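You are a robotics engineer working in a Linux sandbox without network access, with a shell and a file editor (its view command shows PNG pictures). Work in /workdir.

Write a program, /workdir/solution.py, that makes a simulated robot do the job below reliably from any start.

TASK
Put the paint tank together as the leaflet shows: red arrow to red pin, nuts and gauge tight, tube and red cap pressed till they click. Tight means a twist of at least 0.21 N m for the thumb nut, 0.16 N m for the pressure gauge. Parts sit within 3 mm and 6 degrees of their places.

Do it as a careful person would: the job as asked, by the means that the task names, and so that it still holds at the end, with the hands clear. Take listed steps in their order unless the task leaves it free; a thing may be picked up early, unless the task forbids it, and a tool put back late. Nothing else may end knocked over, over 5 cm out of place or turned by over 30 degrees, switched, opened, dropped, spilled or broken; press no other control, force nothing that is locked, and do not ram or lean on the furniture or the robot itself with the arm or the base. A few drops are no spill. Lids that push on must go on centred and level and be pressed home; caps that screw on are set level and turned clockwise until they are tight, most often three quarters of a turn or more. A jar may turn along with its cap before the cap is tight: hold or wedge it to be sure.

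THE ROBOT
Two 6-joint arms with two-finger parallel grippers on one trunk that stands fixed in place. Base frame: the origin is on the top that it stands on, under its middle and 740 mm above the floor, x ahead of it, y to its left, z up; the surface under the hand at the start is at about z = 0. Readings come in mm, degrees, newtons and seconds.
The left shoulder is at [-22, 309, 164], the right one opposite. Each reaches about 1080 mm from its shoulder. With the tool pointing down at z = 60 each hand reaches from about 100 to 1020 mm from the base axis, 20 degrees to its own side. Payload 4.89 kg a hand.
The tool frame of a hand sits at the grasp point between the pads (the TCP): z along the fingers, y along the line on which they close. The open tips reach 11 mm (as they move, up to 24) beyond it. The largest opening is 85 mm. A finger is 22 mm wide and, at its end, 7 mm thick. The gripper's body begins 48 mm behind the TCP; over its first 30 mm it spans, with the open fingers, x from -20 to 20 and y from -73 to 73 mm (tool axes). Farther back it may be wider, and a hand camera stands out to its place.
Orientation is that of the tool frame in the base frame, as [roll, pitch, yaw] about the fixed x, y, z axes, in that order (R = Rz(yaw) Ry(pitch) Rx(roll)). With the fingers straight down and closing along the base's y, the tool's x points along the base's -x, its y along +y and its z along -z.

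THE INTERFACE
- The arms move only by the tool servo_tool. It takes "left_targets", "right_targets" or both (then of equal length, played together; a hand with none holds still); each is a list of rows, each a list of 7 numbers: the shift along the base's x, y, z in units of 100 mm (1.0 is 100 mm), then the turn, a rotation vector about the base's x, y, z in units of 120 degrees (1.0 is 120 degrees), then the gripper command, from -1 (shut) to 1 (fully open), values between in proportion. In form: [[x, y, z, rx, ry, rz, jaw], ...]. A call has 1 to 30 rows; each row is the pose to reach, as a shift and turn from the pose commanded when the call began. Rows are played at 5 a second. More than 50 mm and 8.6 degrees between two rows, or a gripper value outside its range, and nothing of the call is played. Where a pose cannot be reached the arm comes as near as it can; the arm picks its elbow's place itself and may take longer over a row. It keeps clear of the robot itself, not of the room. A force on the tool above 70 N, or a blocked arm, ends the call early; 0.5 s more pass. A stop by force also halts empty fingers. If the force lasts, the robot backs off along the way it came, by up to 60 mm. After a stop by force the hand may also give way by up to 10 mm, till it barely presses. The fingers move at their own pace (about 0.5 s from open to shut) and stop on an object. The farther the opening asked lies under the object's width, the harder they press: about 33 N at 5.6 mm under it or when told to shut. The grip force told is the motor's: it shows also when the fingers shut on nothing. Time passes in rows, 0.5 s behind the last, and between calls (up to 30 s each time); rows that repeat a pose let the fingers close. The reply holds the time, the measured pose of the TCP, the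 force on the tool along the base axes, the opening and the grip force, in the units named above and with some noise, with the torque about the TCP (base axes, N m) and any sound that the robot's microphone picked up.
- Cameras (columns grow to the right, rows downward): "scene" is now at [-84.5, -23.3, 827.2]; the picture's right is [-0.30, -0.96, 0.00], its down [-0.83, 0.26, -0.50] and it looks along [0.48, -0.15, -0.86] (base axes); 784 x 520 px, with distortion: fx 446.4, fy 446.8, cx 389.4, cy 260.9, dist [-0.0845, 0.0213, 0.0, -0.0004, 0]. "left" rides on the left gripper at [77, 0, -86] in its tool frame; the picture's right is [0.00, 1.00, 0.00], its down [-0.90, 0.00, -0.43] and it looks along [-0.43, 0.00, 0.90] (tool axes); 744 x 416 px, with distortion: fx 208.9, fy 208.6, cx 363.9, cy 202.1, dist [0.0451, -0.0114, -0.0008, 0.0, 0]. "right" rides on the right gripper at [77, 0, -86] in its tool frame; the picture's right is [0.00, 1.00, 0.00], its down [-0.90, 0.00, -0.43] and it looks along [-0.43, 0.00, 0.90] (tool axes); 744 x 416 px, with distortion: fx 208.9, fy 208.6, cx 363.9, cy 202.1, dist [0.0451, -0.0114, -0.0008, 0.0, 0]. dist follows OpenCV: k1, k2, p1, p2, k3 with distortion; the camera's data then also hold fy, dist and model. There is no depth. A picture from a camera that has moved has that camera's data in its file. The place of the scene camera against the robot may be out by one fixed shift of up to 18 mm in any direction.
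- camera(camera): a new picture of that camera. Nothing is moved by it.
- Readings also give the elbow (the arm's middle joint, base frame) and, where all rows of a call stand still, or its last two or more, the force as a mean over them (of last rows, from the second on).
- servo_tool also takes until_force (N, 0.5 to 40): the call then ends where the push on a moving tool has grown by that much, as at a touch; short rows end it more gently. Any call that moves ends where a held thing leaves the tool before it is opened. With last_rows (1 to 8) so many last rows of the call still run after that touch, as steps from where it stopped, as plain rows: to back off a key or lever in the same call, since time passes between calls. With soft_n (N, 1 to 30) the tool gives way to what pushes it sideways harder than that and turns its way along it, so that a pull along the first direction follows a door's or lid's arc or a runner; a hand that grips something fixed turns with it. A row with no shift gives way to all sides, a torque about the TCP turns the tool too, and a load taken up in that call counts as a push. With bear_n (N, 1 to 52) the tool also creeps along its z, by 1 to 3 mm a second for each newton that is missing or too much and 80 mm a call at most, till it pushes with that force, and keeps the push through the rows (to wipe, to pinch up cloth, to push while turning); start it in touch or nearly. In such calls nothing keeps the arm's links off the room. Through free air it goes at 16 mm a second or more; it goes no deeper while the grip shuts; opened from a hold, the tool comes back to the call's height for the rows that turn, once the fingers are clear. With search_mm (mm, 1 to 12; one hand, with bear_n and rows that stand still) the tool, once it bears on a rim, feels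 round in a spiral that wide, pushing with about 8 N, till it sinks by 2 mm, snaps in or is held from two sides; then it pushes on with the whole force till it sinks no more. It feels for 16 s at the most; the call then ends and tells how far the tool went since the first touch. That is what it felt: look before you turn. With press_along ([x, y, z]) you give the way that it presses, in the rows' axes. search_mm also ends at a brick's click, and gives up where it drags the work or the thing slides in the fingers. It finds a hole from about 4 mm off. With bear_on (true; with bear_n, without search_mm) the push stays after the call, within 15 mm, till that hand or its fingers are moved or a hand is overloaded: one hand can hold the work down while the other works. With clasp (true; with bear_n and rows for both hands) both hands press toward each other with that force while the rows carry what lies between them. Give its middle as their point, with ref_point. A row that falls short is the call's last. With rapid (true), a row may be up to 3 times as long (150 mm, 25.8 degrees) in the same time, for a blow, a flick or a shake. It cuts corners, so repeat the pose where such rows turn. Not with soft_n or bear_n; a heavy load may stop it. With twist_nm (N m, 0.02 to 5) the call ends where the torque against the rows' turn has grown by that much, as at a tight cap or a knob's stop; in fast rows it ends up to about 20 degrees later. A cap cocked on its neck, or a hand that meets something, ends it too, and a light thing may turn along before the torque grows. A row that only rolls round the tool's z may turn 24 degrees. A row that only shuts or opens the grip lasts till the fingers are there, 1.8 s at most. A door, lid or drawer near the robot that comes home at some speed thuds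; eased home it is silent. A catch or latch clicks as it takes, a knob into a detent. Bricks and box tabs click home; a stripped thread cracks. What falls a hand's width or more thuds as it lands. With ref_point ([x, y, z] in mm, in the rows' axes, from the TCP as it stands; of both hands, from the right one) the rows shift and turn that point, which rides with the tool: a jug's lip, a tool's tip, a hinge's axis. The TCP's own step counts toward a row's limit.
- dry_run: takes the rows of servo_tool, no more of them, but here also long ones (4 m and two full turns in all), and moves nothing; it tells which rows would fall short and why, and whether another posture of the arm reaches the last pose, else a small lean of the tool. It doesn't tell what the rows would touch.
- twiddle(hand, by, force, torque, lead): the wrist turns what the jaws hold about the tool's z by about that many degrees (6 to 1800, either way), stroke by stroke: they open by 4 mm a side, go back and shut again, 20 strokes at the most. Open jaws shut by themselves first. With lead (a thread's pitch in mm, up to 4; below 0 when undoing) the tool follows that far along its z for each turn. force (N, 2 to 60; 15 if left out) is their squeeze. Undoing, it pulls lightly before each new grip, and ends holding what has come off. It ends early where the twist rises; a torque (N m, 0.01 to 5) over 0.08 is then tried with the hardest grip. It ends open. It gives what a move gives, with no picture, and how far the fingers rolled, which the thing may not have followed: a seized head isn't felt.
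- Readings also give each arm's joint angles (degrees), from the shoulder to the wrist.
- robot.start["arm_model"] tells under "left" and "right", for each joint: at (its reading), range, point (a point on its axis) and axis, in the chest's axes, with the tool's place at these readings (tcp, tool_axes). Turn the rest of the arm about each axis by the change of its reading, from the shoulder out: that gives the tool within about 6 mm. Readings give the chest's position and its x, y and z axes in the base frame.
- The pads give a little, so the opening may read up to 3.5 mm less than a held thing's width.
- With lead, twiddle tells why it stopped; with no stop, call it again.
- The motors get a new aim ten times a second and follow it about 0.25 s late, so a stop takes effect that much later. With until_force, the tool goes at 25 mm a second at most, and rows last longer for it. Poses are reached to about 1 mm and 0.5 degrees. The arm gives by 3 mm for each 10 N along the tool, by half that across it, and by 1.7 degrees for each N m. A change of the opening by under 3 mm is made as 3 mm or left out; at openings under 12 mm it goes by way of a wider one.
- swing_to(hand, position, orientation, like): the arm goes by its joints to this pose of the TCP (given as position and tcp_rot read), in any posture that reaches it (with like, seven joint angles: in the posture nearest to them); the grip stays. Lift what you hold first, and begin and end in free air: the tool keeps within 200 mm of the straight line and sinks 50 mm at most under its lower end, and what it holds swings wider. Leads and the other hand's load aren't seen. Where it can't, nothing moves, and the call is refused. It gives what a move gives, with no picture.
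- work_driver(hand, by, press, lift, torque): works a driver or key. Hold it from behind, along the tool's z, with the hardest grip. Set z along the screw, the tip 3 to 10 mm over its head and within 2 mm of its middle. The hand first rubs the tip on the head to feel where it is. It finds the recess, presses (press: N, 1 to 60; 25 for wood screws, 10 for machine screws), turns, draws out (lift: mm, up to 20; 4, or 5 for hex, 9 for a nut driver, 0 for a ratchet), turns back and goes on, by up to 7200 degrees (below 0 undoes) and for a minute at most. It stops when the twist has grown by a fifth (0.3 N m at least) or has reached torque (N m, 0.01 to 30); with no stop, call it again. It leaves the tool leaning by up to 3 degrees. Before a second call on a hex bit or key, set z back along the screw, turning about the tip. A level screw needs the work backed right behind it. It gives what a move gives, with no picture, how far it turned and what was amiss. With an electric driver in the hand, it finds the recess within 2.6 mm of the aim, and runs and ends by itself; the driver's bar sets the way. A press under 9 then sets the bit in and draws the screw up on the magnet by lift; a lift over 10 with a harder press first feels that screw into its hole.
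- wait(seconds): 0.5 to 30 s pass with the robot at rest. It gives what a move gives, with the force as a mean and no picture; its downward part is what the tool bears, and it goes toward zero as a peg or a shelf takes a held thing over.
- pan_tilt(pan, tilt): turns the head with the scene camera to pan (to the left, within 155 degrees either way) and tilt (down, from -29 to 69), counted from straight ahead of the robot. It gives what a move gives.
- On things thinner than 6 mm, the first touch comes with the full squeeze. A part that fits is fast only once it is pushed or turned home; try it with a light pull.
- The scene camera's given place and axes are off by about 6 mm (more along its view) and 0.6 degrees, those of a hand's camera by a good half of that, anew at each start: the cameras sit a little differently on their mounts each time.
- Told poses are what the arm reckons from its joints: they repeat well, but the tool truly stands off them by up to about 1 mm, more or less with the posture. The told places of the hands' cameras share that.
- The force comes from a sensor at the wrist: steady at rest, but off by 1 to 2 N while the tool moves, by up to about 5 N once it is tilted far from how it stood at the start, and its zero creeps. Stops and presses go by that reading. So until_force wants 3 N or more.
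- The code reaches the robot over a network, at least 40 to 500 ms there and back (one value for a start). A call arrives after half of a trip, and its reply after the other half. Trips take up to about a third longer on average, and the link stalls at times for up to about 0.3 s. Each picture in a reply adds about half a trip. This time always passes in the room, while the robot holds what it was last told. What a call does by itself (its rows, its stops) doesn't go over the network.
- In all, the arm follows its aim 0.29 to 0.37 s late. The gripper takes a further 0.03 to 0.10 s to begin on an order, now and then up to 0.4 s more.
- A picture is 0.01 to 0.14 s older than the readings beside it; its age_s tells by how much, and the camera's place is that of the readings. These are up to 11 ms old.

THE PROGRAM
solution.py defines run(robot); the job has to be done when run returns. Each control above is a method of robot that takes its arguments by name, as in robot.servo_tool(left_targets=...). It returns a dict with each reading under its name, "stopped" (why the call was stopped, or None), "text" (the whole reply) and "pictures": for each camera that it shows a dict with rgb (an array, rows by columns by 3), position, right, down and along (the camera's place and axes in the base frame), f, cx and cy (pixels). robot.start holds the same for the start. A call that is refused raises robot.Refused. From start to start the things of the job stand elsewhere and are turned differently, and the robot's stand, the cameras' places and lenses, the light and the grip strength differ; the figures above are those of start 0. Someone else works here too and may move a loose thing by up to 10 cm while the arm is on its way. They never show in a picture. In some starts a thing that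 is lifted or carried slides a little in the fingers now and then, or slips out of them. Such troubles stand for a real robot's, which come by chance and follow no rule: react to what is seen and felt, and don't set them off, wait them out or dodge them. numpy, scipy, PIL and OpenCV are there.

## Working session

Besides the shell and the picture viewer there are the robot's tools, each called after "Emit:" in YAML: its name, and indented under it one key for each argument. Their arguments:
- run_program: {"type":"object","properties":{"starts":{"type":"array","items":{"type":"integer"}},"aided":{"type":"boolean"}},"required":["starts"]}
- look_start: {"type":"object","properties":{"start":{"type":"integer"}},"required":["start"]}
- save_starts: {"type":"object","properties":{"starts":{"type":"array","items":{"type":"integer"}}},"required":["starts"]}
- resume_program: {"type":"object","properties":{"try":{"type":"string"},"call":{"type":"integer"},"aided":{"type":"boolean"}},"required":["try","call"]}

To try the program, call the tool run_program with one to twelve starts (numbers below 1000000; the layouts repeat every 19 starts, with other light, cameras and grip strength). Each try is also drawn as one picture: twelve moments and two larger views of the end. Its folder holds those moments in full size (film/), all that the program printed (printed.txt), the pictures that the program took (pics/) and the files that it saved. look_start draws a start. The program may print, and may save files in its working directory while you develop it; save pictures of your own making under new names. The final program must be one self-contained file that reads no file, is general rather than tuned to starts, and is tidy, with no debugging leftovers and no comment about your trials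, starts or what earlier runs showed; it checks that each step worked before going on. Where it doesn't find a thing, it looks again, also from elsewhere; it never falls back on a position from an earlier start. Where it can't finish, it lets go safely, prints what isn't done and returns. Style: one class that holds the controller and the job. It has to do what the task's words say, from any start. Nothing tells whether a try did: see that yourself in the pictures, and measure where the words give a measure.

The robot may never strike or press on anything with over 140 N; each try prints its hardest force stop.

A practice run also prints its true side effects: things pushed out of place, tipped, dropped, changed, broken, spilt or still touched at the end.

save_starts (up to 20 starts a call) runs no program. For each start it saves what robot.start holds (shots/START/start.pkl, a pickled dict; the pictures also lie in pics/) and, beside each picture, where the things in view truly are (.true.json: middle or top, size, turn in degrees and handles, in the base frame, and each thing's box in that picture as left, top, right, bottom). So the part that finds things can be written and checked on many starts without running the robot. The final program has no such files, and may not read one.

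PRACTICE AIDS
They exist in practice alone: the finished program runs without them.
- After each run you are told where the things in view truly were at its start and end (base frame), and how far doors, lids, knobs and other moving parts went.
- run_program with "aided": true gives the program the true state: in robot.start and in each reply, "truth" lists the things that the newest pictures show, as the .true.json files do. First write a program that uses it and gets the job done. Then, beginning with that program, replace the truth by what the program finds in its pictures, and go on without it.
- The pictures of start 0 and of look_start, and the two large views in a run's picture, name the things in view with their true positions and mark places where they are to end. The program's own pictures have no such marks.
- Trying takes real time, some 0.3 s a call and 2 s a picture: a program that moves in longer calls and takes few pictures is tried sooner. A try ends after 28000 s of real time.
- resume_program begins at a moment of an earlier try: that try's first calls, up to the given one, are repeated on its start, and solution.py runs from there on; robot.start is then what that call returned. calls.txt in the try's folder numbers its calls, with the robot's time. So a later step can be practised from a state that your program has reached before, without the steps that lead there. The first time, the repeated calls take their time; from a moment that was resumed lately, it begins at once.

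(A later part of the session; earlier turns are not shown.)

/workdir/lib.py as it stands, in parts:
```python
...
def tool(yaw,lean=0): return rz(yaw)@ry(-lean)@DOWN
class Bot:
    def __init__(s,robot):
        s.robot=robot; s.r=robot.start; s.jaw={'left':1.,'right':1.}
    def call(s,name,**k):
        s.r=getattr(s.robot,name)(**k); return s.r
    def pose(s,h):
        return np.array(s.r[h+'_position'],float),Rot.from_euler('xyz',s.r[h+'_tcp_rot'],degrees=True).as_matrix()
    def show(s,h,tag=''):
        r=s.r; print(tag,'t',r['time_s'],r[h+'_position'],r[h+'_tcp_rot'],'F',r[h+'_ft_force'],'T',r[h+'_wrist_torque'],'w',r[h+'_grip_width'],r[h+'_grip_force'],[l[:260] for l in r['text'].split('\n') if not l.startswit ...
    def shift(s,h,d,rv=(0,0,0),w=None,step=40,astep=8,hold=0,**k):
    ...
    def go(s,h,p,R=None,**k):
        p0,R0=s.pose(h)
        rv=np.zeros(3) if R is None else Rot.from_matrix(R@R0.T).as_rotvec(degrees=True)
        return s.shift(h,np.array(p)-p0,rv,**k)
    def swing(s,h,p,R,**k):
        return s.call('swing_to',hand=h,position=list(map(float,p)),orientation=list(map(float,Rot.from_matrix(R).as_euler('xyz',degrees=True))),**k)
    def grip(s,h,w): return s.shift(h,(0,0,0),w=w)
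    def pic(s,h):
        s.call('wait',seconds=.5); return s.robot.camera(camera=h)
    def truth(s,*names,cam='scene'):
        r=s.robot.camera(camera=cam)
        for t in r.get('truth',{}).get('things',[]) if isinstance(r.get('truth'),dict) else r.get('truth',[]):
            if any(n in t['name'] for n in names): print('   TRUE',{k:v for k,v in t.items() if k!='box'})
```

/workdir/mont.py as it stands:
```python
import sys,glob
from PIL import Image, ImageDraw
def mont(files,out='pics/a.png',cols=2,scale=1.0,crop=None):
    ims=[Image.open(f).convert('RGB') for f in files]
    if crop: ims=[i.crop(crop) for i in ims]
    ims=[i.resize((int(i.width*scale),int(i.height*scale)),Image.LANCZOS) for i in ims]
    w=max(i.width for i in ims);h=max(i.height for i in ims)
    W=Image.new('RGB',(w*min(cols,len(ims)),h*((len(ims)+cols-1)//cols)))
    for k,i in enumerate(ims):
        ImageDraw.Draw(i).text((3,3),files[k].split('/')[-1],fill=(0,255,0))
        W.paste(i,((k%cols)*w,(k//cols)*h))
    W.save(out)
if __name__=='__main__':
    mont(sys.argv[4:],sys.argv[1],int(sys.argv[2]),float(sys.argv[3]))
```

Emit:
run_program:
  starts: [0]
  aided: true

```text
start 0: the program ran to its end; ended at 42 s after 39 calls; force stops 0; side effects: none; picture: runs/006_start0/film.png
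truly, at the start (base frame, mm): tank liner middle [452.0, -336.0, 51.0], turned -94.0 degrees; rubber gasket middle [298.0, -346.0, 4.0], turned -95.0 degrees; tank cover middle [416.0, 100.0, 20.0], turned 95.0 degrees; thumb nut middle [118.0, -73.0, 8.0], turned -32.0 degrees; thumb nut middle [221.0, 14.0, 8.0], turned 167.0 degrees; thumb nut middle [281.0, 128.0, 8.0], turned -12.0 degrees; thumb nut middle [281.0, -5.0, 8.0], turned -165.0 degrees; pressure gauge middle [476.0, -448.0, 49.0], turned -113.0 degrees; pickup tube middle [541.0, -475.0, 77.0], turned -113.0 degrees; regulator cap middle [241.0, -479.0, 10.0], turned -131.0 degrees; paint tank middle [328.0, -145.0, 71.0], turned -90.0 degrees; fitting block middle [508.0, -461.0, 20.0], turned -113.0 degrees; leaflet middle [645.0, -176.0, 133.0], turned -89.0 degrees
truly, at the end (base frame, mm): tank liner middle [453.0, -339.0, 51.0], turned -92.0 degrees; rubber gasket middle [298.0, -346.0, 4.0], turned -95.0 degrees; tank cover middle [416.0, 100.0, 20.0], turned 95.0 degrees; thumb nut middle [118.0, -73.0, 8.0], turned -32.0 degrees; thumb nut middle [221.0, 14.0, 8.0], turned 167.0 degrees; thumb nut middle [281.0, 128.0, 8.0], turned -12.0 degrees; thumb nut middle [281.0, -5.0, 8.0], turned -165.0 degrees; pressure gauge middle [476.0, -448.0, 49.0], turned -113.0 degrees; pickup tube middle [541.0, -475.0, 77.0], turned -113.0 degrees; regulator cap middle [241.0, -479.0, 10.0], turned -131.0 degrees; paint tank middle [328.0, -145.0, 71.0], turned -90.0 degrees; leaflet middle [645.0, -176.0, 133.0], turned -89.0 degrees; red scrap tray middle [378.0, 285.0, 14.0], turned -90.0 degrees; mangled spike middle [438.0, 460.0, 46.0], turned -90.0 degrees; mangled spike middle [258.0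, 460.0, 46.0], turned -90.0 degrees; fitting block middle [508.0, -461.0, 20.0], turned -113.0 degrees
t_top_z': [0.0, 102.0]}
up t 12.1 [452.2, -336.0, 128.6] [-179.9, 0.2, -179.9] F [0.0, 0.3, -0.7] T [-0.04, 0.01, -0.02] w 84.8 0.1 []
   TRUE {'name': 'tank liner', 'centre': [449.0, -335.0, 71.0], 'size': [107.0, 107.0, 102.0], 'yaw': -95.0, 'tilt': 0, 'foot_top_z': [20.0, 122.0]}
   TRUE {'name': 'tank liner', 'centre': [450.0, -322.0, 51.0], 'size': [107.0, 107.0, 102.0], 'yaw': -95.0, 'tilt': 0, 'foot_top_z': [0.0, 102.0]}
STOP stopped in row 1 (right hand): the held thing left the tool; the commanded pose is now the measured one
liner grip t 20.3 [452.8, -284.2, 110.8] [-180.0, 0.1, 180.0] F [-0.2, 0.1, 2.1] T [-0.08, -0.02, 0.01] w 26.4 20.4 []
   TRUE {'name': 'tank liner', 'centre': [453.0, -339.0, 51.0], 'size': [107.0, 107.0, 102.0], 'yaw': -92.0, 'tilt': 0, 'foot_top_z': [0.0, 103.0]}
STOP stopped in row 3 (right hand): the held thing left the tool; the commanded pose is now the measured one
lifted t 21.4 [451.9, -284.0, 159.4] [179.9, 0.1, 180.0] F [-0.2, -0.1, 0.1] T [0.03, -0.01, -0.02] w 18.4 21.8 []
   TRUE {'name': 'tank liner', 'centre': [453.0, -339.0, 51.0], 'size': [107.0, 107.0, 102.0], 'yaw': -92.0, 'tilt': 0, 'foot_top_z': [0.0, 102.0]}
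   TRUE {'name': 'tank liner', 'centre': [453.0, -339.0, 51.0], 'size': [107.0, 107.0, 102.0], 'yaw': -92.0, 'tilt': 0, 'foot_top_z': [0.0, 102.0]}
STOP stopped in row 21 (right hand): the force on the tool changed by as much as was asked; 
liner down t 30.7 [328.5, -92.5, 142.1] [179.9, 0.1, 180.0] F [0.6, 0.0, 1.4] T [0.03, 0.01, 0.02] w 0.0 26.4 []
   TRUE {'name': 'tank liner', 'centre': [453.0, -339.0, 51.0], 'size': [107.0, 107.0, 102.0], 'yaw': -92.0, 'tilt': 0, 'foot_top_z': [0.0, 102.0]}
released t 32.9 [328.2, -92.6, 143.1] [179.9, 0.1, 180.0] F [0.1, 0.2, 0.6] T [-0.04, 0.01, 0.02] w 14.0 0.0 []
   TRUE {'name': 'tank liner', 'centre': [453.0, -339.0, 51.0], 'size': [107.0, 107.0, 102.0], 'yaw': -92.0, 'tilt': 0, 'foot_top_z': [0.0, 102.0]}
   TRUE {'name': 'tank liner', 'centre': [453.0, -339.0, 51.0], 'size': [107.0, 107.0, 102.0], 'yaw': -92.0, 'tilt': 0, 'foot_top_z': [0.0, 102.0]}
spread t 39.8 [328.6, -145.1, 133.2] [179.9, 0.1, -180.0] F [-0.2, 0.2, 0.8] T [-0.02, -0.03, 0.02] w 84.8 0.1 []
   TRUE {'name': 'tank liner', 'centre': [453.0, -339.0, 51.0], 'size': [107.0, 107.0, 102.0], 'yaw': -92.0, 'tilt': 0, 'foot_top_z': [0.0, 102.0]}
   TRUE {'name': 'tank liner', 'centre': [453.0, -339.0, 51.0], 'size': [107.0, 107.0, 102.0], 'yaw': -92.0, 'tilt': 0, 'foot_top_z': [0.0, 102.0]}
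```

```bash
cd /workdir; cut -c1-200 runs/006_start0/printed.txt | head -14
```

```text
STOP stopped in row 7 (right hand): the force on the tool changed by as much as was asked; 
open fingers touch rim t 6.8 [452.7, -336.4, 112.9] [180.0, 0.1, -179.9] F [0.7, 0.0, 1.0] T [0.01, 0.04, 0.0] w 85.2 0.1 []
   TRUE {'name': 'tank liner', 'centre': [452.0, -336.0, 51.0], 'size': [107.0, 107.0, 102.0], 'yaw': -94.0, 'tilt': 0, 'foot_top_z': [0.0, 102.0]}
 t 9.8 [452.3, -336.3, 108.6] [-179.9, 0.1, -179.9] F [0.0, -0.1, 0.4] T [0.01, 0.0, 0.01] w 70.0 0.0 []
inside grip t 10.9 [452.3, -336.3, 108.7] [-179.9, 0.1, -179.9] F [-0.1, 0.0, 0.8] T [-0.01, -0.04, 0.01] w 84.8 0.0 []
   TRUE {'name': 'tank liner', 'centre': [450.0, -335.0, 51.0], 'size': [107.0, 107.0, 102.0], 'yaw': -95.0, 'tilt': 0, 'foot_top_z': [0.0, 102.0]}
up t 12.1 [452.2, -336.0, 128.6] [-179.9, 0.2, -179.9] F [0.0, 0.3, -0.7] T [-0.04, 0.01, -0.02] w 84.8 0.1 []
   TRUE {'name': 'tank liner', 'centre': [449.0, -335.0, 71.0], 'size': [107.0, 107.0, 102.0], 'yaw': -95.0, 'tilt': 0, 'foot_top_z': [20.0, 122.0]}
   TRUE {'name': 'tank liner', 'centre': [450.0, -322.0, 51.0], 'size': [107.0, 107.0, 102.0], 'yaw': -95.0, 'tilt': 0, 'foot_top_z': [0.0, 102.0]}
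STOP stopped in row 1 (right hand): the held thing left the tool; the commanded pose is now the measured one
liner grip t 20.3 [452.8, -284.2, 110.8] [-180.0, 0.1, 180.0] F [-0.2, 0.1, 2.1] T [-0.08, -0.02, 0.01] w 26.4 20.4 []
   TRUE {'name': 'tank liner', 'centre': [453.0, -339.0, 51.0], 'size': [107.0, 107.0, 102.0], 'yaw': -92.0, 'tilt': 0, 'foot_top_z': [0.0, 103.0]}
STOP stopped in row 3 (right hand): the held thing left the tool; the commanded pose is now the measured one
lifted t 21.4 [451.9, -284.0, 159.4] [179.9, 0.1, 180.0] F [-0.2, -0.1, 0.1] T [0.03, -0.01, -0.02] w 18.4 21.8 []
```

```bash
cd /workdir; python3 - <<'E'
s=open('lib.py').read()
s=s.replace("""print('   TRUE',{k:v for k,v in t.items() if k!='box'})""","""print('   TRUE',*[v for k,v in t.items() if k not in('box','size')]); s.last=np.array(t['centre'])""")
open('lib.py','w').write(s)
E
cat > solution.py <<'E'
import sys; sys.path.insert(0,'/workdir')
from lib import *
def run(robot):
    b=Bot(robot); h='right'
    b.go('left',(388,250,370))
    c=np.array([452,-336,51.])
    for depth in (8,24,14):
        p=c+(0,52,0)
        b.go(h,(p[0],p[1],150),tool(0),w=25)
        b.go(h,(p[0],p[1],126.3-depth),step=15); b.grip(h,0); b.show(h,'grip %d'%depth); b.truth('liner',cam=h)
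        b.shift(h,(0,0,40),step=25); b.truth('liner',cam=h)
        b.call('wait',seconds=5); b.show(h); b.truth('liner',cam=h)
        if depth!=14:
            b.shift(h,(0,0,-39),step=10); b.grip(h,25); b.shift(h,(0,0,40)); b.truth('liner',cam=h); c=b.last
    b.go(h,(p[0],p[1],280),step=25)
    b.go(h,(328,-93,280),step=25); b.go(h,(328,-93,236),step=15); b.truth('liner',cam=h)
    b.shift(h,(0,0,-110),step=5,until_force=4); b.show(h,'liner down'); b.truth('liner',cam=h)
    b.shift(h,(0,0,1)); b.grip(h,14); b.show(h,'released'); b.truth('liner',cam=h); b.shift(h,(0,0,60)); b.truth('liner',cam=h)
E
```

```text
(no output)
```

Emit:
run_program:
  starts: [0]
  aided: true

```text
start 0: the program ran to its end; ended at 53 s after 44 calls; force stops 0; side effects: none; picture: runs/007_start0/film.png
truly, at the start (base frame, mm): tank liner middle [452.0, -336.0, 51.0], turned -94.0 degrees; rubber gasket middle [298.0, -346.0, 4.0], turned -95.0 degrees; tank cover middle [416.0, 100.0, 20.0], turned 95.0 degrees; thumb nut middle [118.0, -73.0, 8.0], turned -32.0 degrees; thumb nut middle [221.0, 14.0, 8.0], turned 167.0 degrees; thumb nut middle [281.0, 128.0, 8.0], turned -12.0 degrees; thumb nut middle [281.0, -5.0, 8.0], turned -165.0 degrees; pressure gauge middle [476.0, -448.0, 49.0], turned -113.0 degrees; pickup tube middle [541.0, -475.0, 77.0], turned -113.0 degrees; regulator cap middle [241.0, -479.0, 10.0], turned -131.0 degrees; paint tank middle [328.0, -145.0, 71.0], turned -90.0 degrees; fitting block middle [508.0, -461.0, 20.0], turned -113.0 degrees; leaflet middle [645.0, -176.0, 133.0], turned -89.0 degrees
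truly, at the end (base frame, mm): tank liner middle [331.0, -155.0, 142.0], turned -100.0 degrees; rubber gasket middle [298.0, -346.0, 4.0], turned -95.0 degrees; tank cover middle [416.0, 100.0, 20.0], turned 95.0 degrees; thumb nut middle [118.0, -73.0, 8.0], turned -32.0 degrees; thumb nut middle [221.0, 14.0, 8.0], turned 167.0 degrees; thumb nut middle [281.0, 128.0, 8.0], turned -12.0 degrees; thumb nut middle [281.0, -5.0, 8.0], turned -165.0 degrees; pressure gauge middle [476.0, -448.0, 49.0], turned -113.0 degrees; pickup tube middle [541.0, -475.0, 77.0], turned -113.0 degrees; regulator cap middle [241.0, -479.0, 10.0], turned -131.0 degrees; paint tank middle [328.0, -145.0, 71.0], turned -90.0 degrees; red scrap tray middle [378.0, 285.0, 14.0], turned -90.0 degrees; mangled spike middle [438.0, 460.0, 46.0], turned -90.0 degrees; leaflet middle [645.0, -176.0, 133.0], turned -89.0 degrees; mangled spike middle [258.0, 460.0, 46.0], turned -90.0 degrees
grip 8 t 6.2 [451.7, -284.0, 118.7] [-179.8, 0.2, -179.8] F [0.1, 0.5, 1.2] T [-0.09, -0.02, 0.04] w 5.2 30.4 []
   TRUE tank liner [452.0, -334.0, 51.0] -94.0 0 [0.0, 102.0]
   TRUE tank liner [452.0, -332.0, 88.0] -94.0 3 [35.0, 142.0]
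 t 13.1 [452.0, -284.1, 157.7] [180.0, 0.2, -179.9] F [0.0, 0.3, -0.3] T [-0.01, 0.0, -0.01] w 4.8 30.8 []
   TRUE tank liner [452.0, -332.0, 88.0] -94.0 3 [34.0, 142.0]
   TRUE tank liner [452.0, -333.0, 51.0] -94.0 0 [0.0, 102.0]
grip 24 t 20.4 [452.3, -281.1, 103.5] [-179.3, 0.0, -179.8] F [0.6, 0.9, 5.3] T [-0.47, -0.04, 0.06] w 5.2 30.4 []
   TRUE tank liner [452.0, -330.0, 52.0] -94.0 1 [0.0, 104.0]
   TRUE tank liner [452.0, -328.0, 88.0] -94.0 3 [34.0, 143.0]
 t 27.3 [452.0, -281.1, 141.7] [179.8, -0.2, -179.9] F [-0.4, -0.1, -1.0] T [0.07, -0.05, 0.0] w 4.8 30.6 []
   TRUE tank liner [452.0, -328.0, 88.0] -94.0 3 [33.0, 143.0]
   TRUE tank liner [452.0, -329.0, 51.0] -94.0 0 [0.0, 102.0]
grip 14 t 35.2 [451.7, -276.7, 112.8] [-179.4, -0.3, 179.8] F [0.7, -0.1, 2.2] T [-0.24, 0.0, 0.08] w 5.2 30.3 []
   TRUE tank liner [452.0, -326.0, 51.0] -95.0 0 [0.0, 103.0]
   TRUE tank liner [452.0, -325.0, 88.0] -96.0 3 [35.0, 142.0]
 t 42.1 [452.1, -277.2, 152.1] [-179.9, -0.4, 179.7] F [0.1, 0.5, -1.2] T [-0.04, 0.02, 0.0] w 4.8 30.0 []
   TRUE tank liner [452.0, -324.0, 88.0] -96.0 3 [34.0, 142.0]
   TRUE tank liner [328.0, -140.0, 172.0] -98.0 3 [118.0, 226.0]
STOP stopped in row 3 (right hand): the force on the tool changed by as much as was asked; 
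liner down t 49.3 [328.5, -93.1, 230.3] [-179.9, -0.3, 179.7] F [0.1, -0.2, 0.3] T [0.02, -0.03, 0.01] w 4.4 29.5 []
   TRUE tank liner [327.0, -140.0, 166.0] -98.0 3 [111.0, 221.0]
released t 51.5 [328.6, -92.7, 231.5] [-179.9, -0.3, 179.7] F [-0.1, -0.3, 0.4] T [-0.01, -0.01, 0.01] w 14.0 0.1 []
   TRUE tank liner [328.0, -141.0, 164.0] -97.0 7 [105.0, 223.0]
   TRUE tank liner [331.0, -155.0, 142.0] -100.0 27 [65.0, 219.0]
```

```bash
cd /workdir
cat > solution.py <<'E'
import sys; sys.path.insert(0,'/workdir')
from lib import *
def run(robot):
    b=Bot(robot); h='left'
    b.go('right',(400,-360,320),tool(0))
    b.go(h,(416,101,200),tool(-84.9),w=45); b.go(h,(416,101,70)); b.go(h,(416,101,32.5),step=10)
    b.grip(h,0); b.show(h,'cover grip'); b.truth('cover',cam=h)
    b.go(h,(416,101,200),step=20); b.call('wait',seconds=1); b.show(h,'lifted'); b.truth('cover',cam=h)
    b.go(h,(328,-144,200),tool(90),step=20,astep=6); b.go(h,(328,-144,180),tool(90),step=10); b.call('wait',seconds=1); b.show(h,'over'); b.truth('cover',cam=h)
    b.shift(h,(0,0,-35),step=2,until_force=6); b.show(h,'down'); b.truth('cover',cam=h)
    if b.pose(h)[0][2]>156:
        b.shift(h,(0,0,0),hold=5,bear_n=10,search_mm=4); b.show(h,'search'); b.truth('cover',cam=h)
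        b.shift(h,(0,0,-35),step=2,until_force=6); b.show(h,'down'); b.truth('cover',cam=h)
    b.grip(h,45); b.shift(h,(0,0,70)); b.truth('cover','gasket',cam=h)
    b.go(h,(281,128,220),tool(0),w=50); b.go(h,(281,128,60)); b.go(h,(281,128,28),step=10)
    b.grip(h,0); b.show(h,'nut grip'); b.truth('nut',cam=h)
    b.go(h,(281,128,200)); b.go(h,(271.4,-87.6,200),tool(0)); b.go(h,(271.4,-87.6,175),tool(0)); b.pic(h)
    b.shift(h,(0,0,-25),step=2,until_force=4); b.show(h,'nut down'); b.truth('nut',cam=h)
E
```

```text
(no output)
```

Emit:
resume_program:
  try: "runs/005_start0"
  call: 53
  aided: true

```text
start 0: the program ran to its end; ended at 106 s after 30 calls; force stops 0; side effects: tank nut is still touched; picture: runs/008_start0/film.png
truly, at the start (base frame, mm): tank liner middle [452.0, -336.0, 51.0], turned -94.0 degrees; rubber gasket middle [298.0, -346.0, 4.0], turned -95.0 degrees; tank cover middle [416.0, 100.0, 20.0], turned 95.0 degrees; thumb nut middle [118.0, -73.0, 8.0], turned -32.0 degrees; thumb nut middle [221.0, 14.0, 8.0], turned 167.0 degrees; thumb nut middle [281.0, 128.0, 8.0], turned -12.0 degrees; thumb nut middle [281.0, -5.0, 8.0], turned -165.0 degrees; pressure gauge middle [476.0, -448.0, 49.0], turned -113.0 degrees; pickup tube middle [541.0, -475.0, 77.0], turned -113.0 degrees; regulator cap middle [241.0, -479.0, 10.0], turned -131.0 degrees; paint tank middle [328.0, -145.0, 71.0], turned -90.0 degrees; fitting block middle [508.0, -461.0, 20.0], turned -113.0 degrees; leaflet middle [645.0, -176.0, 133.0], turned -89.0 degrees
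truly, at the end (base frame, mm): tank cover middle [328.0, -143.0, 140.0], turned -90.0 degrees; thumb nut middle [118.0, -73.0, 8.0], turned -32.0 degrees; thumb nut middle [221.0, 14.0, 8.0], turned 167.0 degrees; thumb nut middle [272.0, -87.0, 149.0], turned -12.0 degrees; thumb nut middle [281.0, -5.0, 8.0], turned -165.0 degrees; pressure gauge middle [476.0, -448.0, 49.0], turned -113.0 degrees; pickup tube middle [541.0, -475.0, 77.0], turned -113.0 degrees; regulator cap middle [241.0, -479.0, 10.0], turned -131.0 degrees; paint tank middle [328.0, -145.0, 71.0], turned -90.0 degrees; fitting block middle [508.0, -461.0, 20.0], turned -113.0 degrees; leaflet middle [645.0, -176.0, 133.0], turned -89.0 degrees; red scrap tray middle [378.0, 285.0, 14.0], turned -90.0 degrees
cover grip t 69.6 [415.7, 101.2, 32.5] [-179.8, 0.0, 95.0] F [0.6, -0.9, 0.4] T [0.1, -0.02, -0.01] w 24.0 32.8 []
   TRUE tank cover [415.0, 100.0, 20.0] 95.0 0 [0.0, 40.0]
lifted t 73.8 [416.1, 101.2, 200.0] [-179.8, 0.0, 95.0] F [0.1, -0.2, -5.6] T [0.05, 0.02, -0.01] w 24.0 32.5 []
   TRUE tank cover [416.0, 100.0, 188.0] 95.0 0 [168.0, 208.0]
over t 83.5 [328.2, -144.0, 180.2] [-179.9, -0.1, -90.0] F [0.2, -0.4, -4.7] T [0.02, 0.02, 0.01] w 24.0 33.1 []
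   TRUE tank cover [328.0, -143.0, 168.0] -90.0 0 [147.0, 188.0]
STOP stopped in row 17 (left hand): the force on the tool changed by as much as was asked; 
down t 87.6 [328.1, -144.2, 152.6] [-179.9, -0.1, -90.1] F [1.7, -1.4, -4.9] T [0.05, 0.11, 0.01] w 24.0 33.3 []
   TRUE tank cover [328.0, -143.0, 140.0] -90.0 0 [120.0, 160.0]
   TRUE rubber gasket [328.0, -144.0, 116.0] -97.0 0 [112.0, 120.0]
   TRUE tank cover [328.0, -143.0, 140.0] -90.0 0 [120.0, 160.0]
nut grip t 97.8 [281.0, 128.0, 27.5] [-180.0, 0.2, -179.7] F [0.4, -0.5, 0.5] T [0.07, 0.05, 0.0] w 27.6 33.1 []
   TRUE thumb nut [118.0, -73.0, 8.0] -32.0 0 [0.0, 16.0]
   TRUE thumb nut [221.0, 14.0, 8.0] 167.0 0 [0.0, 16.0]
   TRUE thumb nut [281.0, 128.0, 8.0] -12.0 0 [0.0, 16.0]
   TRUE thumb nut [281.0, -5.0, 8.0] -165.0 0 [0.0, 16.0]
STOP stopped in row 6 (left hand): the force on the tool changed by as much as was asked; 
nut down t 105.6 [271.9, -87.1, 168.5] [179.8, 0.0, 179.9] F [0.2, 0.1, 1.2] T [-0.03, 0.02, 0.01] w 27.6 32.3 []
   TRUE thumb nut [118.0, -73.0, 8.0] -32.0 0 [0.0, 16.0]
   TRUE thumb nut [221.0, 14.0, 8.0] 167.0 0 [0.0, 16.0]
   TRUE thumb nut [272.0, -87.0, 149.0] -12.0 0 [141.0, 157.0]
   TRUE thumb nut [281.0, -5.0, 8.0] -165.0 0 [0.0, 16.0]
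```

```bash
cd /workdir; cat > solution.py <<'E'
import sys; sys.path.insert(0,'/workdir')
from lib import *
def run(robot):
    b=Bot(robot); h='left'
    def nut():
        r=robot.camera(camera=h)
        for t in r['truth']['things'] if isinstance(r['truth'],dict) else r['truth']:
            if 'nut' in t['name'] and t['centre'][2]>50: print('   TRUE',t)
    b.shift(h,(0,0,0),hold=5,bear_n=6,search_mm=3); b.show(h,'search'); nut()
    b.shift(h,(0,0,0),rv=(0,0,-90),astep=15,bear_n=5); b.show(h,'turn 90'); nut()
    b.shift(h,(0,0,0),rv=(0,0,-90),astep=15,bear_n=5); b.show(h,'turn 90'); nut()
    for i in range(3):
        b.call('twiddle',hand=h,by=1800,force=20,torque=0.3,lead=1.25); b.show(h,'twiddle'); nut()
E
```

```text
(no output)
```

Emit:
resume_program:
  try: "runs/008_start0"
  call: 83
  aided: true

```text
start 0: the program ran to its end; ended at 274 s after 12 calls; force stops 0; side effects: none; picture: runs/009_start0/film.png
truly, at the start (base frame, mm): tank liner middle [452.0, -336.0, 51.0], turned -94.0 degrees; rubber gasket middle [298.0, -346.0, 4.0], turned -95.0 degrees; tank cover middle [416.0, 100.0, 20.0], turned 95.0 degrees; thumb nut middle [118.0, -73.0, 8.0], turned -32.0 degrees; thumb nut middle [221.0, 14.0, 8.0], turned 167.0 degrees; thumb nut middle [281.0, 128.0, 8.0], turned -12.0 degrees; thumb nut middle [281.0, -5.0, 8.0], turned -165.0 degrees; pressure gauge middle [476.0, -448.0, 49.0], turned -113.0 degrees; pickup tube middle [541.0, -475.0, 77.0], turned -113.0 degrees; regulator cap middle [241.0, -479.0, 10.0], turned -131.0 degrees; paint tank middle [328.0, -145.0, 71.0], turned -90.0 degrees; fitting block middle [508.0, -461.0, 20.0], turned -113.0 degrees; leaflet middle [645.0, -176.0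, 133.0], turned -89.0 degrees
truly, at the end (base frame, mm): tank cover middle [304.0, -162.0, 140.0], turned -109.0 degrees; thumb nut middle [118.0, -73.0, 8.0], turned -32.0 degrees; thumb nut middle [221.0, 14.0, 8.0], turned 167.0 degrees; thumb nut middle [274.0, -26.0, 8.0], turned -2.0 degrees; thumb nut middle [283.0, 1.0, 8.0], turned -166.0 degrees; pressure gauge middle [476.0, -448.0, 49.0], turned -113.0 degrees; pickup tube middle [541.0, -475.0, 77.0], turned -113.0 degrees; regulator cap middle [241.0, -479.0, 10.0], turned -131.0 degrees; paint tank middle [303.0, -163.0, 71.0], turned -109.0 degrees; fitting block middle [508.0, -461.0, 20.0], turned -113.0 degrees; leaflet middle [645.0, -176.0, 133.0], turned -89.0 degrees; red scrap tray middle [378.0, 285.0, 14.0], turned -90.0 degrees
search t 118.8 [272.3, -87.7, 136.2] [-179.5, 0.0, 179.8] F [-1.5, -0.8, 6.8] T [-0.34, -0.01, -0.03] w 85.6 1.3 ['heard: thud']
turn 90 t 120.9 [272.4, -84.8, 135.9] [179.5, -0.1, 90.5] F [-0.4, 9.6, 4.7] T [-0.02, -0.19, 0.54] w 86.0 2.2 []
turn 90 t 122.9 [272.1, -87.8, 135.3] [179.6, -0.1, -0.3] F [0.4, -0.3, 5.0] T [-0.22, 0.02, 0.04] w 86.0 1.5 []
twiddle t 183.2 [268.8, -91.6, 150.7] [179.8, -0.5, -20.9] F [0.2, -0.6, -0.2] T [0.06, 0.01, -0.01] w 14.4 0.1 ['fingers rolled: 920.0', 'strokes: 6']
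twiddle t 249.0 [268.3, -92.0, 150.8] [180.0, 0.4, 95.5] F [0.0, -0.3, 0.0] T [0.03, -0.01, -0.01] w 14.4 0.1 ['fingers rolled: 563.0', 'strokes: 7', 'stopped: it turns too hard, or the strokes slip, at about 0.16 N m']
twiddle t 274.1 [268.3, -92.1, 150.6] [-179.9, 0.1, 129.7] F [0.1, 0.0, 0.1] T [-0.01, 0.02, 0.0] w 14.4 0.1 ['fingers rolled: 127.0', 'strokes: 4', 'stopped: it turns too hard, or the strokes slip, at about 0.16 N m']
```

```bash
cd /workdir
sed -i "s/s.jaw={'left':1.,'right':1.}/s.jaw={h:(-1. if s.r[h+'_grip_force']>5 else min(1.,s.r[h+'_grip_width']\/42.5-1)) for h in ('left','right')}/" lib.py; grep -n "s.jaw=" lib.py
```

```text
10:        s.robot=robot; s.r=robot.start; s.jaw={h:(-1. if s.r[h+'_grip_force']>5 else min(1.,s.r[h+'_grip_width']/42.5-1)) for h in ('left','right')}
```

Emit:
resume_program:
  try: "runs/008_start0"
  call: 83
  aided: true

```text
start 0: the program ran to its end; ended at 269 s after 12 calls; force stops 0; side effects: none; picture: runs/010_start0/film.png
truly, at the start (base frame, mm): tank liner middle [452.0, -336.0, 51.0], turned -94.0 degrees; rubber gasket middle [298.0, -346.0, 4.0], turned -95.0 degrees; tank cover middle [416.0, 100.0, 20.0], turned 95.0 degrees; thumb nut middle [118.0, -73.0, 8.0], turned -32.0 degrees; thumb nut middle [221.0, 14.0, 8.0], turned 167.0 degrees; thumb nut middle [281.0, 128.0, 8.0], turned -12.0 degrees; thumb nut middle [281.0, -5.0, 8.0], turned -165.0 degrees; pressure gauge middle [476.0, -448.0, 49.0], turned -113.0 degrees; pickup tube middle [541.0, -475.0, 77.0], turned -113.0 degrees; regulator cap middle [241.0, -479.0, 10.0], turned -131.0 degrees; paint tank middle [328.0, -145.0, 71.0], turned -90.0 degrees; fitting block middle [508.0, -461.0,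 20.0], turned -113.0 degrees; leaflet middle [645.0, -176.0, 133.0], turned -89.0 degrees
truly, at the end (base frame, mm): tank cover middle [327.0, -143.0, 140.0], turned -90.0 degrees; thumb nut middle [118.0, -73.0, 8.0], turned -32.0 degrees; thumb nut middle [221.0, 14.0, 8.0], turned 167.0 degrees; thumb nut middle [272.0, -89.0, 134.0], turned -37.0 degrees; thumb nut middle [281.0, -5.0, 8.0], turned -165.0 degrees; pressure gauge middle [476.0, -448.0, 49.0], turned -113.0 degrees; pickup tube middle [541.0, -475.0, 77.0], turned -113.0 degrees; regulator cap middle [241.0, -479.0, 10.0], turned -131.0 degrees; paint tank middle [328.0, -145.0, 71.0], turned -90.0 degrees; fitting block middle [508.0, -461.0, 20.0], turned -113.0 degrees; leaflet middle [645.0, -176.0, 133.0], turned -89.0 degrees; red scrap tray middle [378.0, 285.0, 14.0], turned -90.0 degrees
STOP stopped in row 6 (left hand): it sank and bears again, or is held from two sides; the commanded pose is now the measured one
search t 110.1 [271.7, -88.8, 161.1] [179.9, 0.1, 179.9] F [0.3, -0.7, 1.6] T [0.01, -0.02, 0.01] w 27.6 32.5 ['the left tool went since the first touch: [-0.1, -1.7, -7.4]']
   TRUE {'name': 'thumb nut', 'centre': [272.0, -89.0, 141.0], 'size': [28.0, 27.0, 16.0], 'yaw': -12.0, 'tilt': 0, 'foot_top_z': [133.0, 149.0]}
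turn 90 t 112.2 [272.1, -88.3, 160.8] [179.7, 0.0, 89.8] F [1.1, 3.2, 5.5] T [0.07, 0.05, 0.04] w 27.6 32.8 []
   TRUE {'name': 'thumb nut', 'centre': [272.0, -89.0, 141.0], 'size': [28.0, 27.0, 16.0], 'yaw': -102.0, 'tilt': 0, 'foot_top_z': [133.0, 149.0]}
turn 90 t 114.2 [272.8, -88.8, 160.5] [179.9, -0.1, 0.0] F [2.7, -1.0, 4.3] T [-0.05, -0.14, 0.04] w 27.6 32.7 []
   TRUE {'name': 'thumb nut', 'centre': [272.0, -89.0, 141.0], 'size': [28.0, 27.0, 16.0], 'yaw': 169.0, 'tilt': 0, 'foot_top_z': [133.0, 149.0]}
twiddle t 174.5 [271.8, -89.1, 157.2] [-179.4, 0.6, -20.3] F [-0.1, -0.1, 0.3] T [0.0, -0.02, 0.0] w 41.6 0.0 ['fingers rolled: 920.0', 'strokes: 6']
   TRUE {'name': 'thumb nut', 'centre': [272.0, -89.0, 138.0], 'size': [28.0, 27.0, 16.0], 'yaw': -29.0, 'tilt': 0, 'foot_top_z': [130.0, 146.0]}
twiddle t 236.1 [272.3, -89.2, 154.2] [-179.5, 0.2, -20.5] F [0.3, 0.0, 0.1] T [-0.01, 0.04, -0.01] w 41.6 0.0 ['fingers rolled: 900.0', 'strokes: 6']
   TRUE {'name': 'thumb nut', 'centre': [272.0, -89.0, 135.0], 'size': [28.0, 27.0, 16.0], 'yaw': 159.0, 'tilt': 0, 'foot_top_z': [127.0, 143.0]}
twiddle t 269.1 [272.3, -89.2, 153.3] [179.6, -0.8, 143.3] F [0.2, -0.1, -0.2] T [0.0, 0.03, 0.0] w 40.8 0.1 ['fingers rolled: 181.0', 'strokes: 4', 'stopped: the twist at the wrist rose to the torque asked for']
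   TRUE {'name': 'thumb nut', 'centre': [272.0, -89.0, 134.0], 'size': [28.0, 27.0, 16.0], 'yaw': -37.0, 'tilt': 0, 'foot_top_z': [126.0, 142.0]}
```

```bash
cd /workdir
cat > solution.py <<'E'
import sys; sys.path.insert(0,'/workdir')
from lib import *
def run(robot):
    b=Bot(robot); h='left'
    b.shift(h,(0,0,80)); b.go(h,(388,250,370),tool(0))
    h='right'; R=tool(90,-22); z=R[:,2]
    g=np.array([476,-448,58.])-z*12
    b.go(h,(440,-380,260),R,w=62); b.go(h,g-z*60+(0,0,60)); b.go(h,g-z*40); b.pic(h); b.go(h,g,step=10)
    b.grip(h,0); b.show(h,'gauge grip'); b.truth('gauge',cam=h)
    b.shift(h,(0,0,30),step=8); b.go(h,(440,-380,230)); b.truth('gauge',cam=h)
    port=np.array([327.5,-143-47.5,148.])
    b.go(h,port+(0,0,28+20)-z*12); b.truth('gauge',cam=h)
    b.swing('left',(330,-50,200),tool(-90,60)); b.pic('left')
    b.shift(h,(0,0,-35),step=2,until_force=4); b.show(h,'gauge down'); b.truth('gauge',cam='left')
    b.shift(h,(0,0,0),hold=5,bear_n=6,search_mm=3,press_along=[0,0,-1]); b.show(h,'search'); b.truth('gauge',cam='left')
    b.grip(h,62); b.shift(h,-z*50); b.truth('gauge',cam='left'); top=b.last
    b.go('left',(330,50,260))
    b.go(h,(top[0],top[1],240),tool(90)); b.go(h,(top[0],top[1],top[2]+18.5+8),step=10)
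    for i in range(2):
        b.call('twiddle',hand=h,by=1800,force=20,torque=0.22,lead=1.0); b.show(h,'twiddle'); b.truth('gauge',cam=h)
        if 'stopped' in b.r['text']: break
E
```

```text
(no output)
```

Emit:
resume_program:
  try: "runs/010_start0"
  call: 95
  aided: true

```text
start 0: the program ran to its end; ended at 397 s after 30 calls; force stops 0; side effects: none; picture: runs/011_start0/film.png
truly, at the start (base frame, mm): tank liner middle [452.0, -336.0, 51.0], turned -94.0 degrees; rubber gasket middle [298.0, -346.0, 4.0], turned -95.0 degrees; tank cover middle [416.0, 100.0, 20.0], turned 95.0 degrees; thumb nut middle [118.0, -73.0, 8.0], turned -32.0 degrees; thumb nut middle [221.0, 14.0, 8.0], turned 167.0 degrees; thumb nut middle [281.0, 128.0, 8.0], turned -12.0 degrees; thumb nut middle [281.0, -5.0, 8.0], turned -165.0 degrees; pressure gauge middle [476.0, -448.0, 49.0], turned -113.0 degrees; pickup tube middle [541.0, -475.0, 77.0], turned -113.0 degrees; regulator cap middle [241.0, -479.0, 10.0], turned -131.0 degrees; paint tank middle [328.0, -145.0, 71.0], turned -90.0 degrees; fitting block middle [508.0, -461.0, 20.0], turned -113.0 degrees; leaflet middle [645.0, -176.0, 133.0], turned -89.0 degrees
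truly, at the end (base frame, mm): tank cover middle [327.0, -144.0, 140.0], turned -90.0 degrees; thumb nut middle [118.0, -73.0, 8.0], turned -32.0 degrees; thumb nut middle [221.0, 14.0, 8.0], turned 167.0 degrees; thumb nut middle [271.0, -90.0, 134.0], turned -37.0 degrees; thumb nut middle [281.0, -5.0, 8.0], turned -165.0 degrees; pressure gauge middle [327.0, -191.0, 157.0], turned -103.0 degrees; pickup tube middle [540.0, -475.0, 77.0], turned -113.0 degrees; regulator cap middle [241.0, -479.0, 10.0], turned -131.0 degrees; paint tank middle [327.0, -146.0, 71.0], turned -90.0 degrees; leaflet middle [645.0, -176.0, 133.0], turned -89.0 degrees; red scrap tray middle [378.0, 285.0, 14.0], turned -90.0 degrees; fitting block middle [508.0, -461.0, 20.0], turned -113.0 degrees
gauge grip t 283.2 [475.4, -443.7, 69.1] [179.9, -21.7, -90.0] F [0.5, -0.1, 0.8] T [0.1, 0.03, -0.01] w 41.6 33.1 []
   TRUE pressure gauge [476.0, -448.0, 49.0] -113.0 0 [30.0, 67.0]
   TRUE pressure gauge [441.0, -385.0, 210.0] -113.0 0 [191.0, 228.0]
   TRUE pressure gauge [327.0, -190.0, 186.0] -113.0 0 [168.0, 205.0]
STOP stopped in row 15 (right hand): the force on the tool changed by as much as was asked; 
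gauge down t 296.0 [327.5, -185.3, 182.1] [-180.0, -21.9, -90.0] F [0.7, 0.4, 1.8] T [0.09, 0.05, -0.01] w 41.6 32.6 []
   TRUE pressure gauge [327.0, -190.0, 161.0] -113.0 0 [143.0, 180.0]
search t 313.4 [327.3, -186.9, 181.6] [179.7, -21.2, -90.6] F [-3.4, 9.2, 7.9] T [0.29, 0.22, -0.02] w 41.6 32.4 ['the right tool went since the first touch: [-0.3, -1.7, -0.3]']
   TRUE pressure gauge [327.0, -191.0, 161.0] -114.0 0 [143.0, 180.0]
   TRUE pressure gauge [327.0, -191.0, 162.0] -114.0 0 [143.0, 180.0]
twiddle t 397.0 [326.6, -192.2, 184.9] [179.3, 0.1, 151.1] F [0.1, 0.5, 0.5] T [-0.07, 0.03, 0.01] w 61.2 0.1 ['fingers rolled: 1070.0', 'strokes: 8', 'stopped: the twist at the wrist rose to the torque asked for']
   TRUE pressure gauge [327.0, -191.0, 157.0] -103.0 0 [139.0, 176.0]
```

```bash
cd /workdir; python3 -c "
from mont import *
f=[x for x in sorted(glob.glob('runs/011_start0/pics/*.png')) if 'scene' not in x][2:]
print([x[-13:-10] for x in f])
mont(f[:9],'pics/a.png',3,1.3,(190,60,540,330))"
```

```text
['131', '135', '137', '/14', '/14', '/14', '/14', '154']
```

View /workdir/pics/a.png

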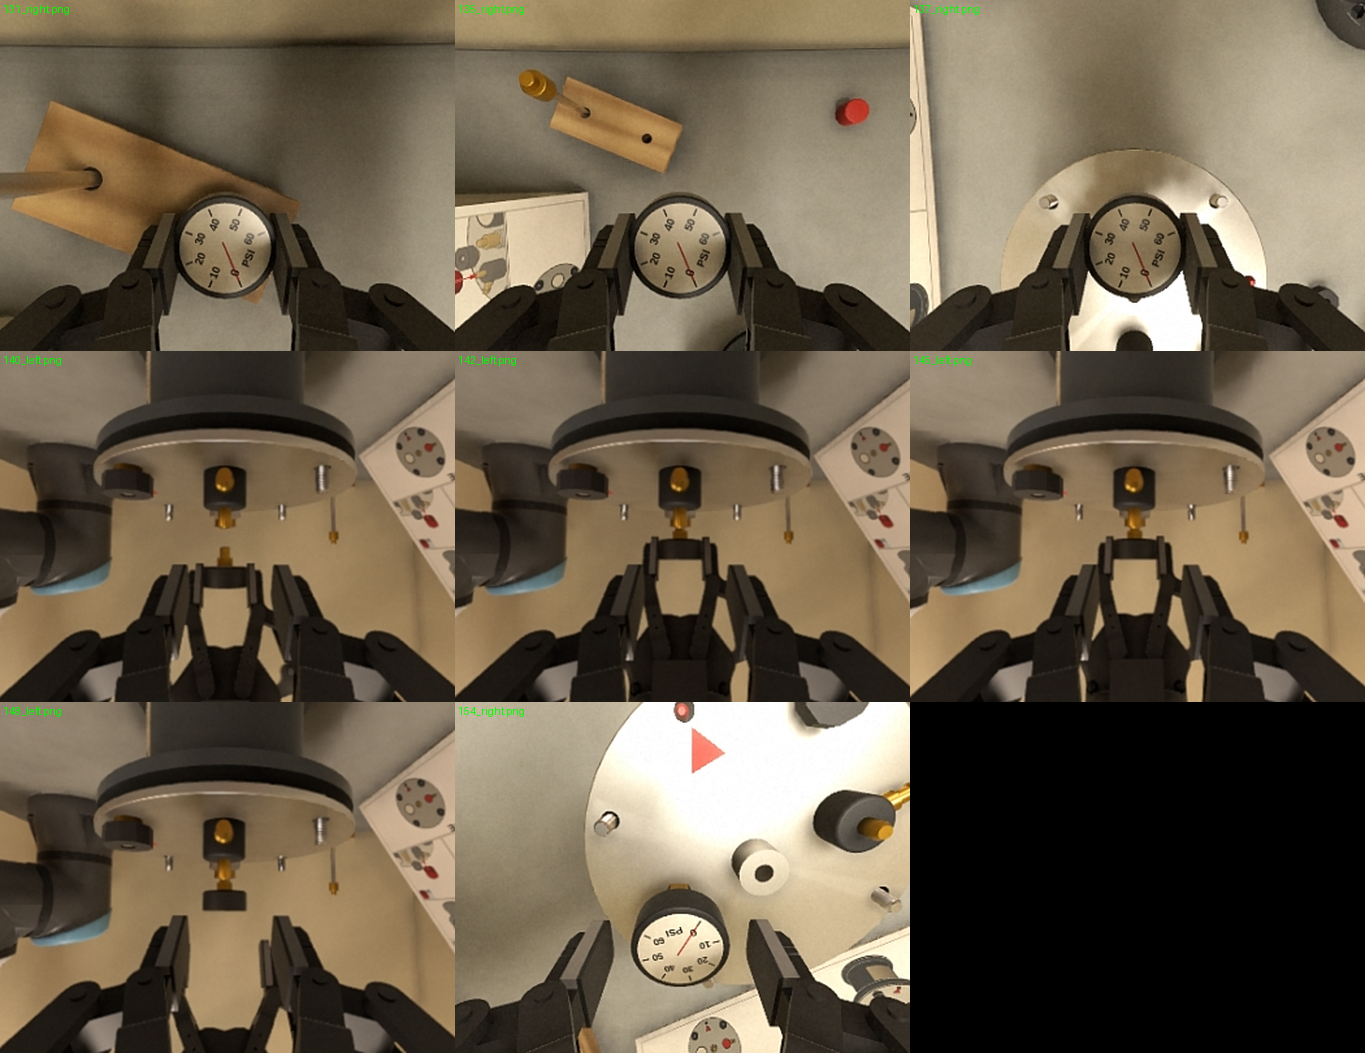

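```bash
cd /workdir
cat > solution.py <<'E'
import sys; sys.path.insert(0,'/workdir')
from lib import *
def run(robot):
    b=Bot(robot); h='right'
    b.shift(h,(0,0,70))
    R=tool(90,-22); z=R[:,2]
    g=np.array([540.4,-475,135.])-z*19
    b.go(h,(440,-380,260),R,w=40); b.go(h,g-z*45); b.pic(h); b.go(h,g,step=10)
    b.grip(h,0); b.show(h,'tube grip'); b.truth('tube',cam=h)
    b.shift(h,(0,0,50),step=10); b.go(h,(440,-380,330)); b.truth('tube',cam=h)
    boss=np.array([327.2,-144,146.])
    b.go(h,boss+(0,0,131+15)-z*19); b.truth('tube',cam=h)
    b.swing('left',(400,-60,215),tool(-130,60)); b.pic('left')
    b.shift(h,(0,0,-35),step=2,until_force=3); b.show(h,'tube down'); b.truth('tube',cam='left')
    if b.r['stopped']:
        b.shift(h,(0,0,0),hold=5,bear_n=4,search_mm=3,press_along=[0,0,-1]); b.show(h,'search'); b.truth('tube',cam='left')
    b.shift(h,(0,0,-130),step=5,until_force=5); b.show(h,'tube down'); b.truth('tube',cam='left')
    b.grip(h,36); b.shift(h,-z*50); b.truth('tube',cam='left')
    b.go('left',(400,50,280))
    b.go(h,(boss[0],boss[1],240),tool(90),w=0); b.shift(h,(0,0,-60),step=5,until_force=4); b.show(h,'touch')
    for i in range(12):
        b.shift(h,(0,0,-2),hold=2); b.show(h,'press')
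        if 'click' in b.r['text'] or b.r[h+'_ft_force'][2]>45: break
    b.shift(h,(0,0,80),w=45); b.truth('tube',cam=h)
    R=tool(45,-35); z=R[:,2]; g=np.array([241,-479,13.])-z*19
    b.go(h,(330,-380,260),R); b.go(h,g-z*60); b.pic(h); b.go(h,g,step=10); b.grip(h,0); b.show(h,'cap grip'); b.truth('cap',cam=h)
    b.go(h,g-z*80+(0,0,20)); b.go(h,(330,-380,260)); R=tool(90,-35); z=R[:,2]
    stem=boss+(0,47.5,14); b.go(h,stem+(0,0,60)-z*19,R); b.go(h,stem+(0,0,25)-z*19,R); b.truth('cap',cam=h)
    b.shift(h,(0,0,-35),step=2,until_force=4); b.show(h,'cap down'); b.truth('cap',cam=h)
    b.grip(h,45); b.shift(h,-z*50); b.truth('cap',cam=h)
    b.go(h,(stem[0],stem[1],240),tool(90),w=0); b.shift(h,(0,0,-60),step=5,until_force=4); b.show(h,'touch')
    for i in range(12):
        b.shift(h,(0,0,-2),hold=2); b.show(h,'press')
        if 'click' in b.r['text'] or b.r[h+'_ft_force'][2]>45: break
    b.shift(h,(0,0,80),w=42); b.truth('cap',cam=h)
    b.go(h,(271.3,-89.7,250),tool(45)); b.go(h,(271.3,-89.7,154),step=15); b.grip(h,0); b.show(h,'nut')
    for i in range(14):
        b.shift(h,(0,0,0),rv=(0,0,-4),hold=2); print('   turn',b.r[h+'_tcp_rot'][2],b.r[h+'_wrist_torque'],b.r[h+'_grip_width'],[l for l in b.r['text'].split('\n') if 'heard' in l])
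    b.truth('nut','tank',cam=h)
E
```

```text
(no output)
```

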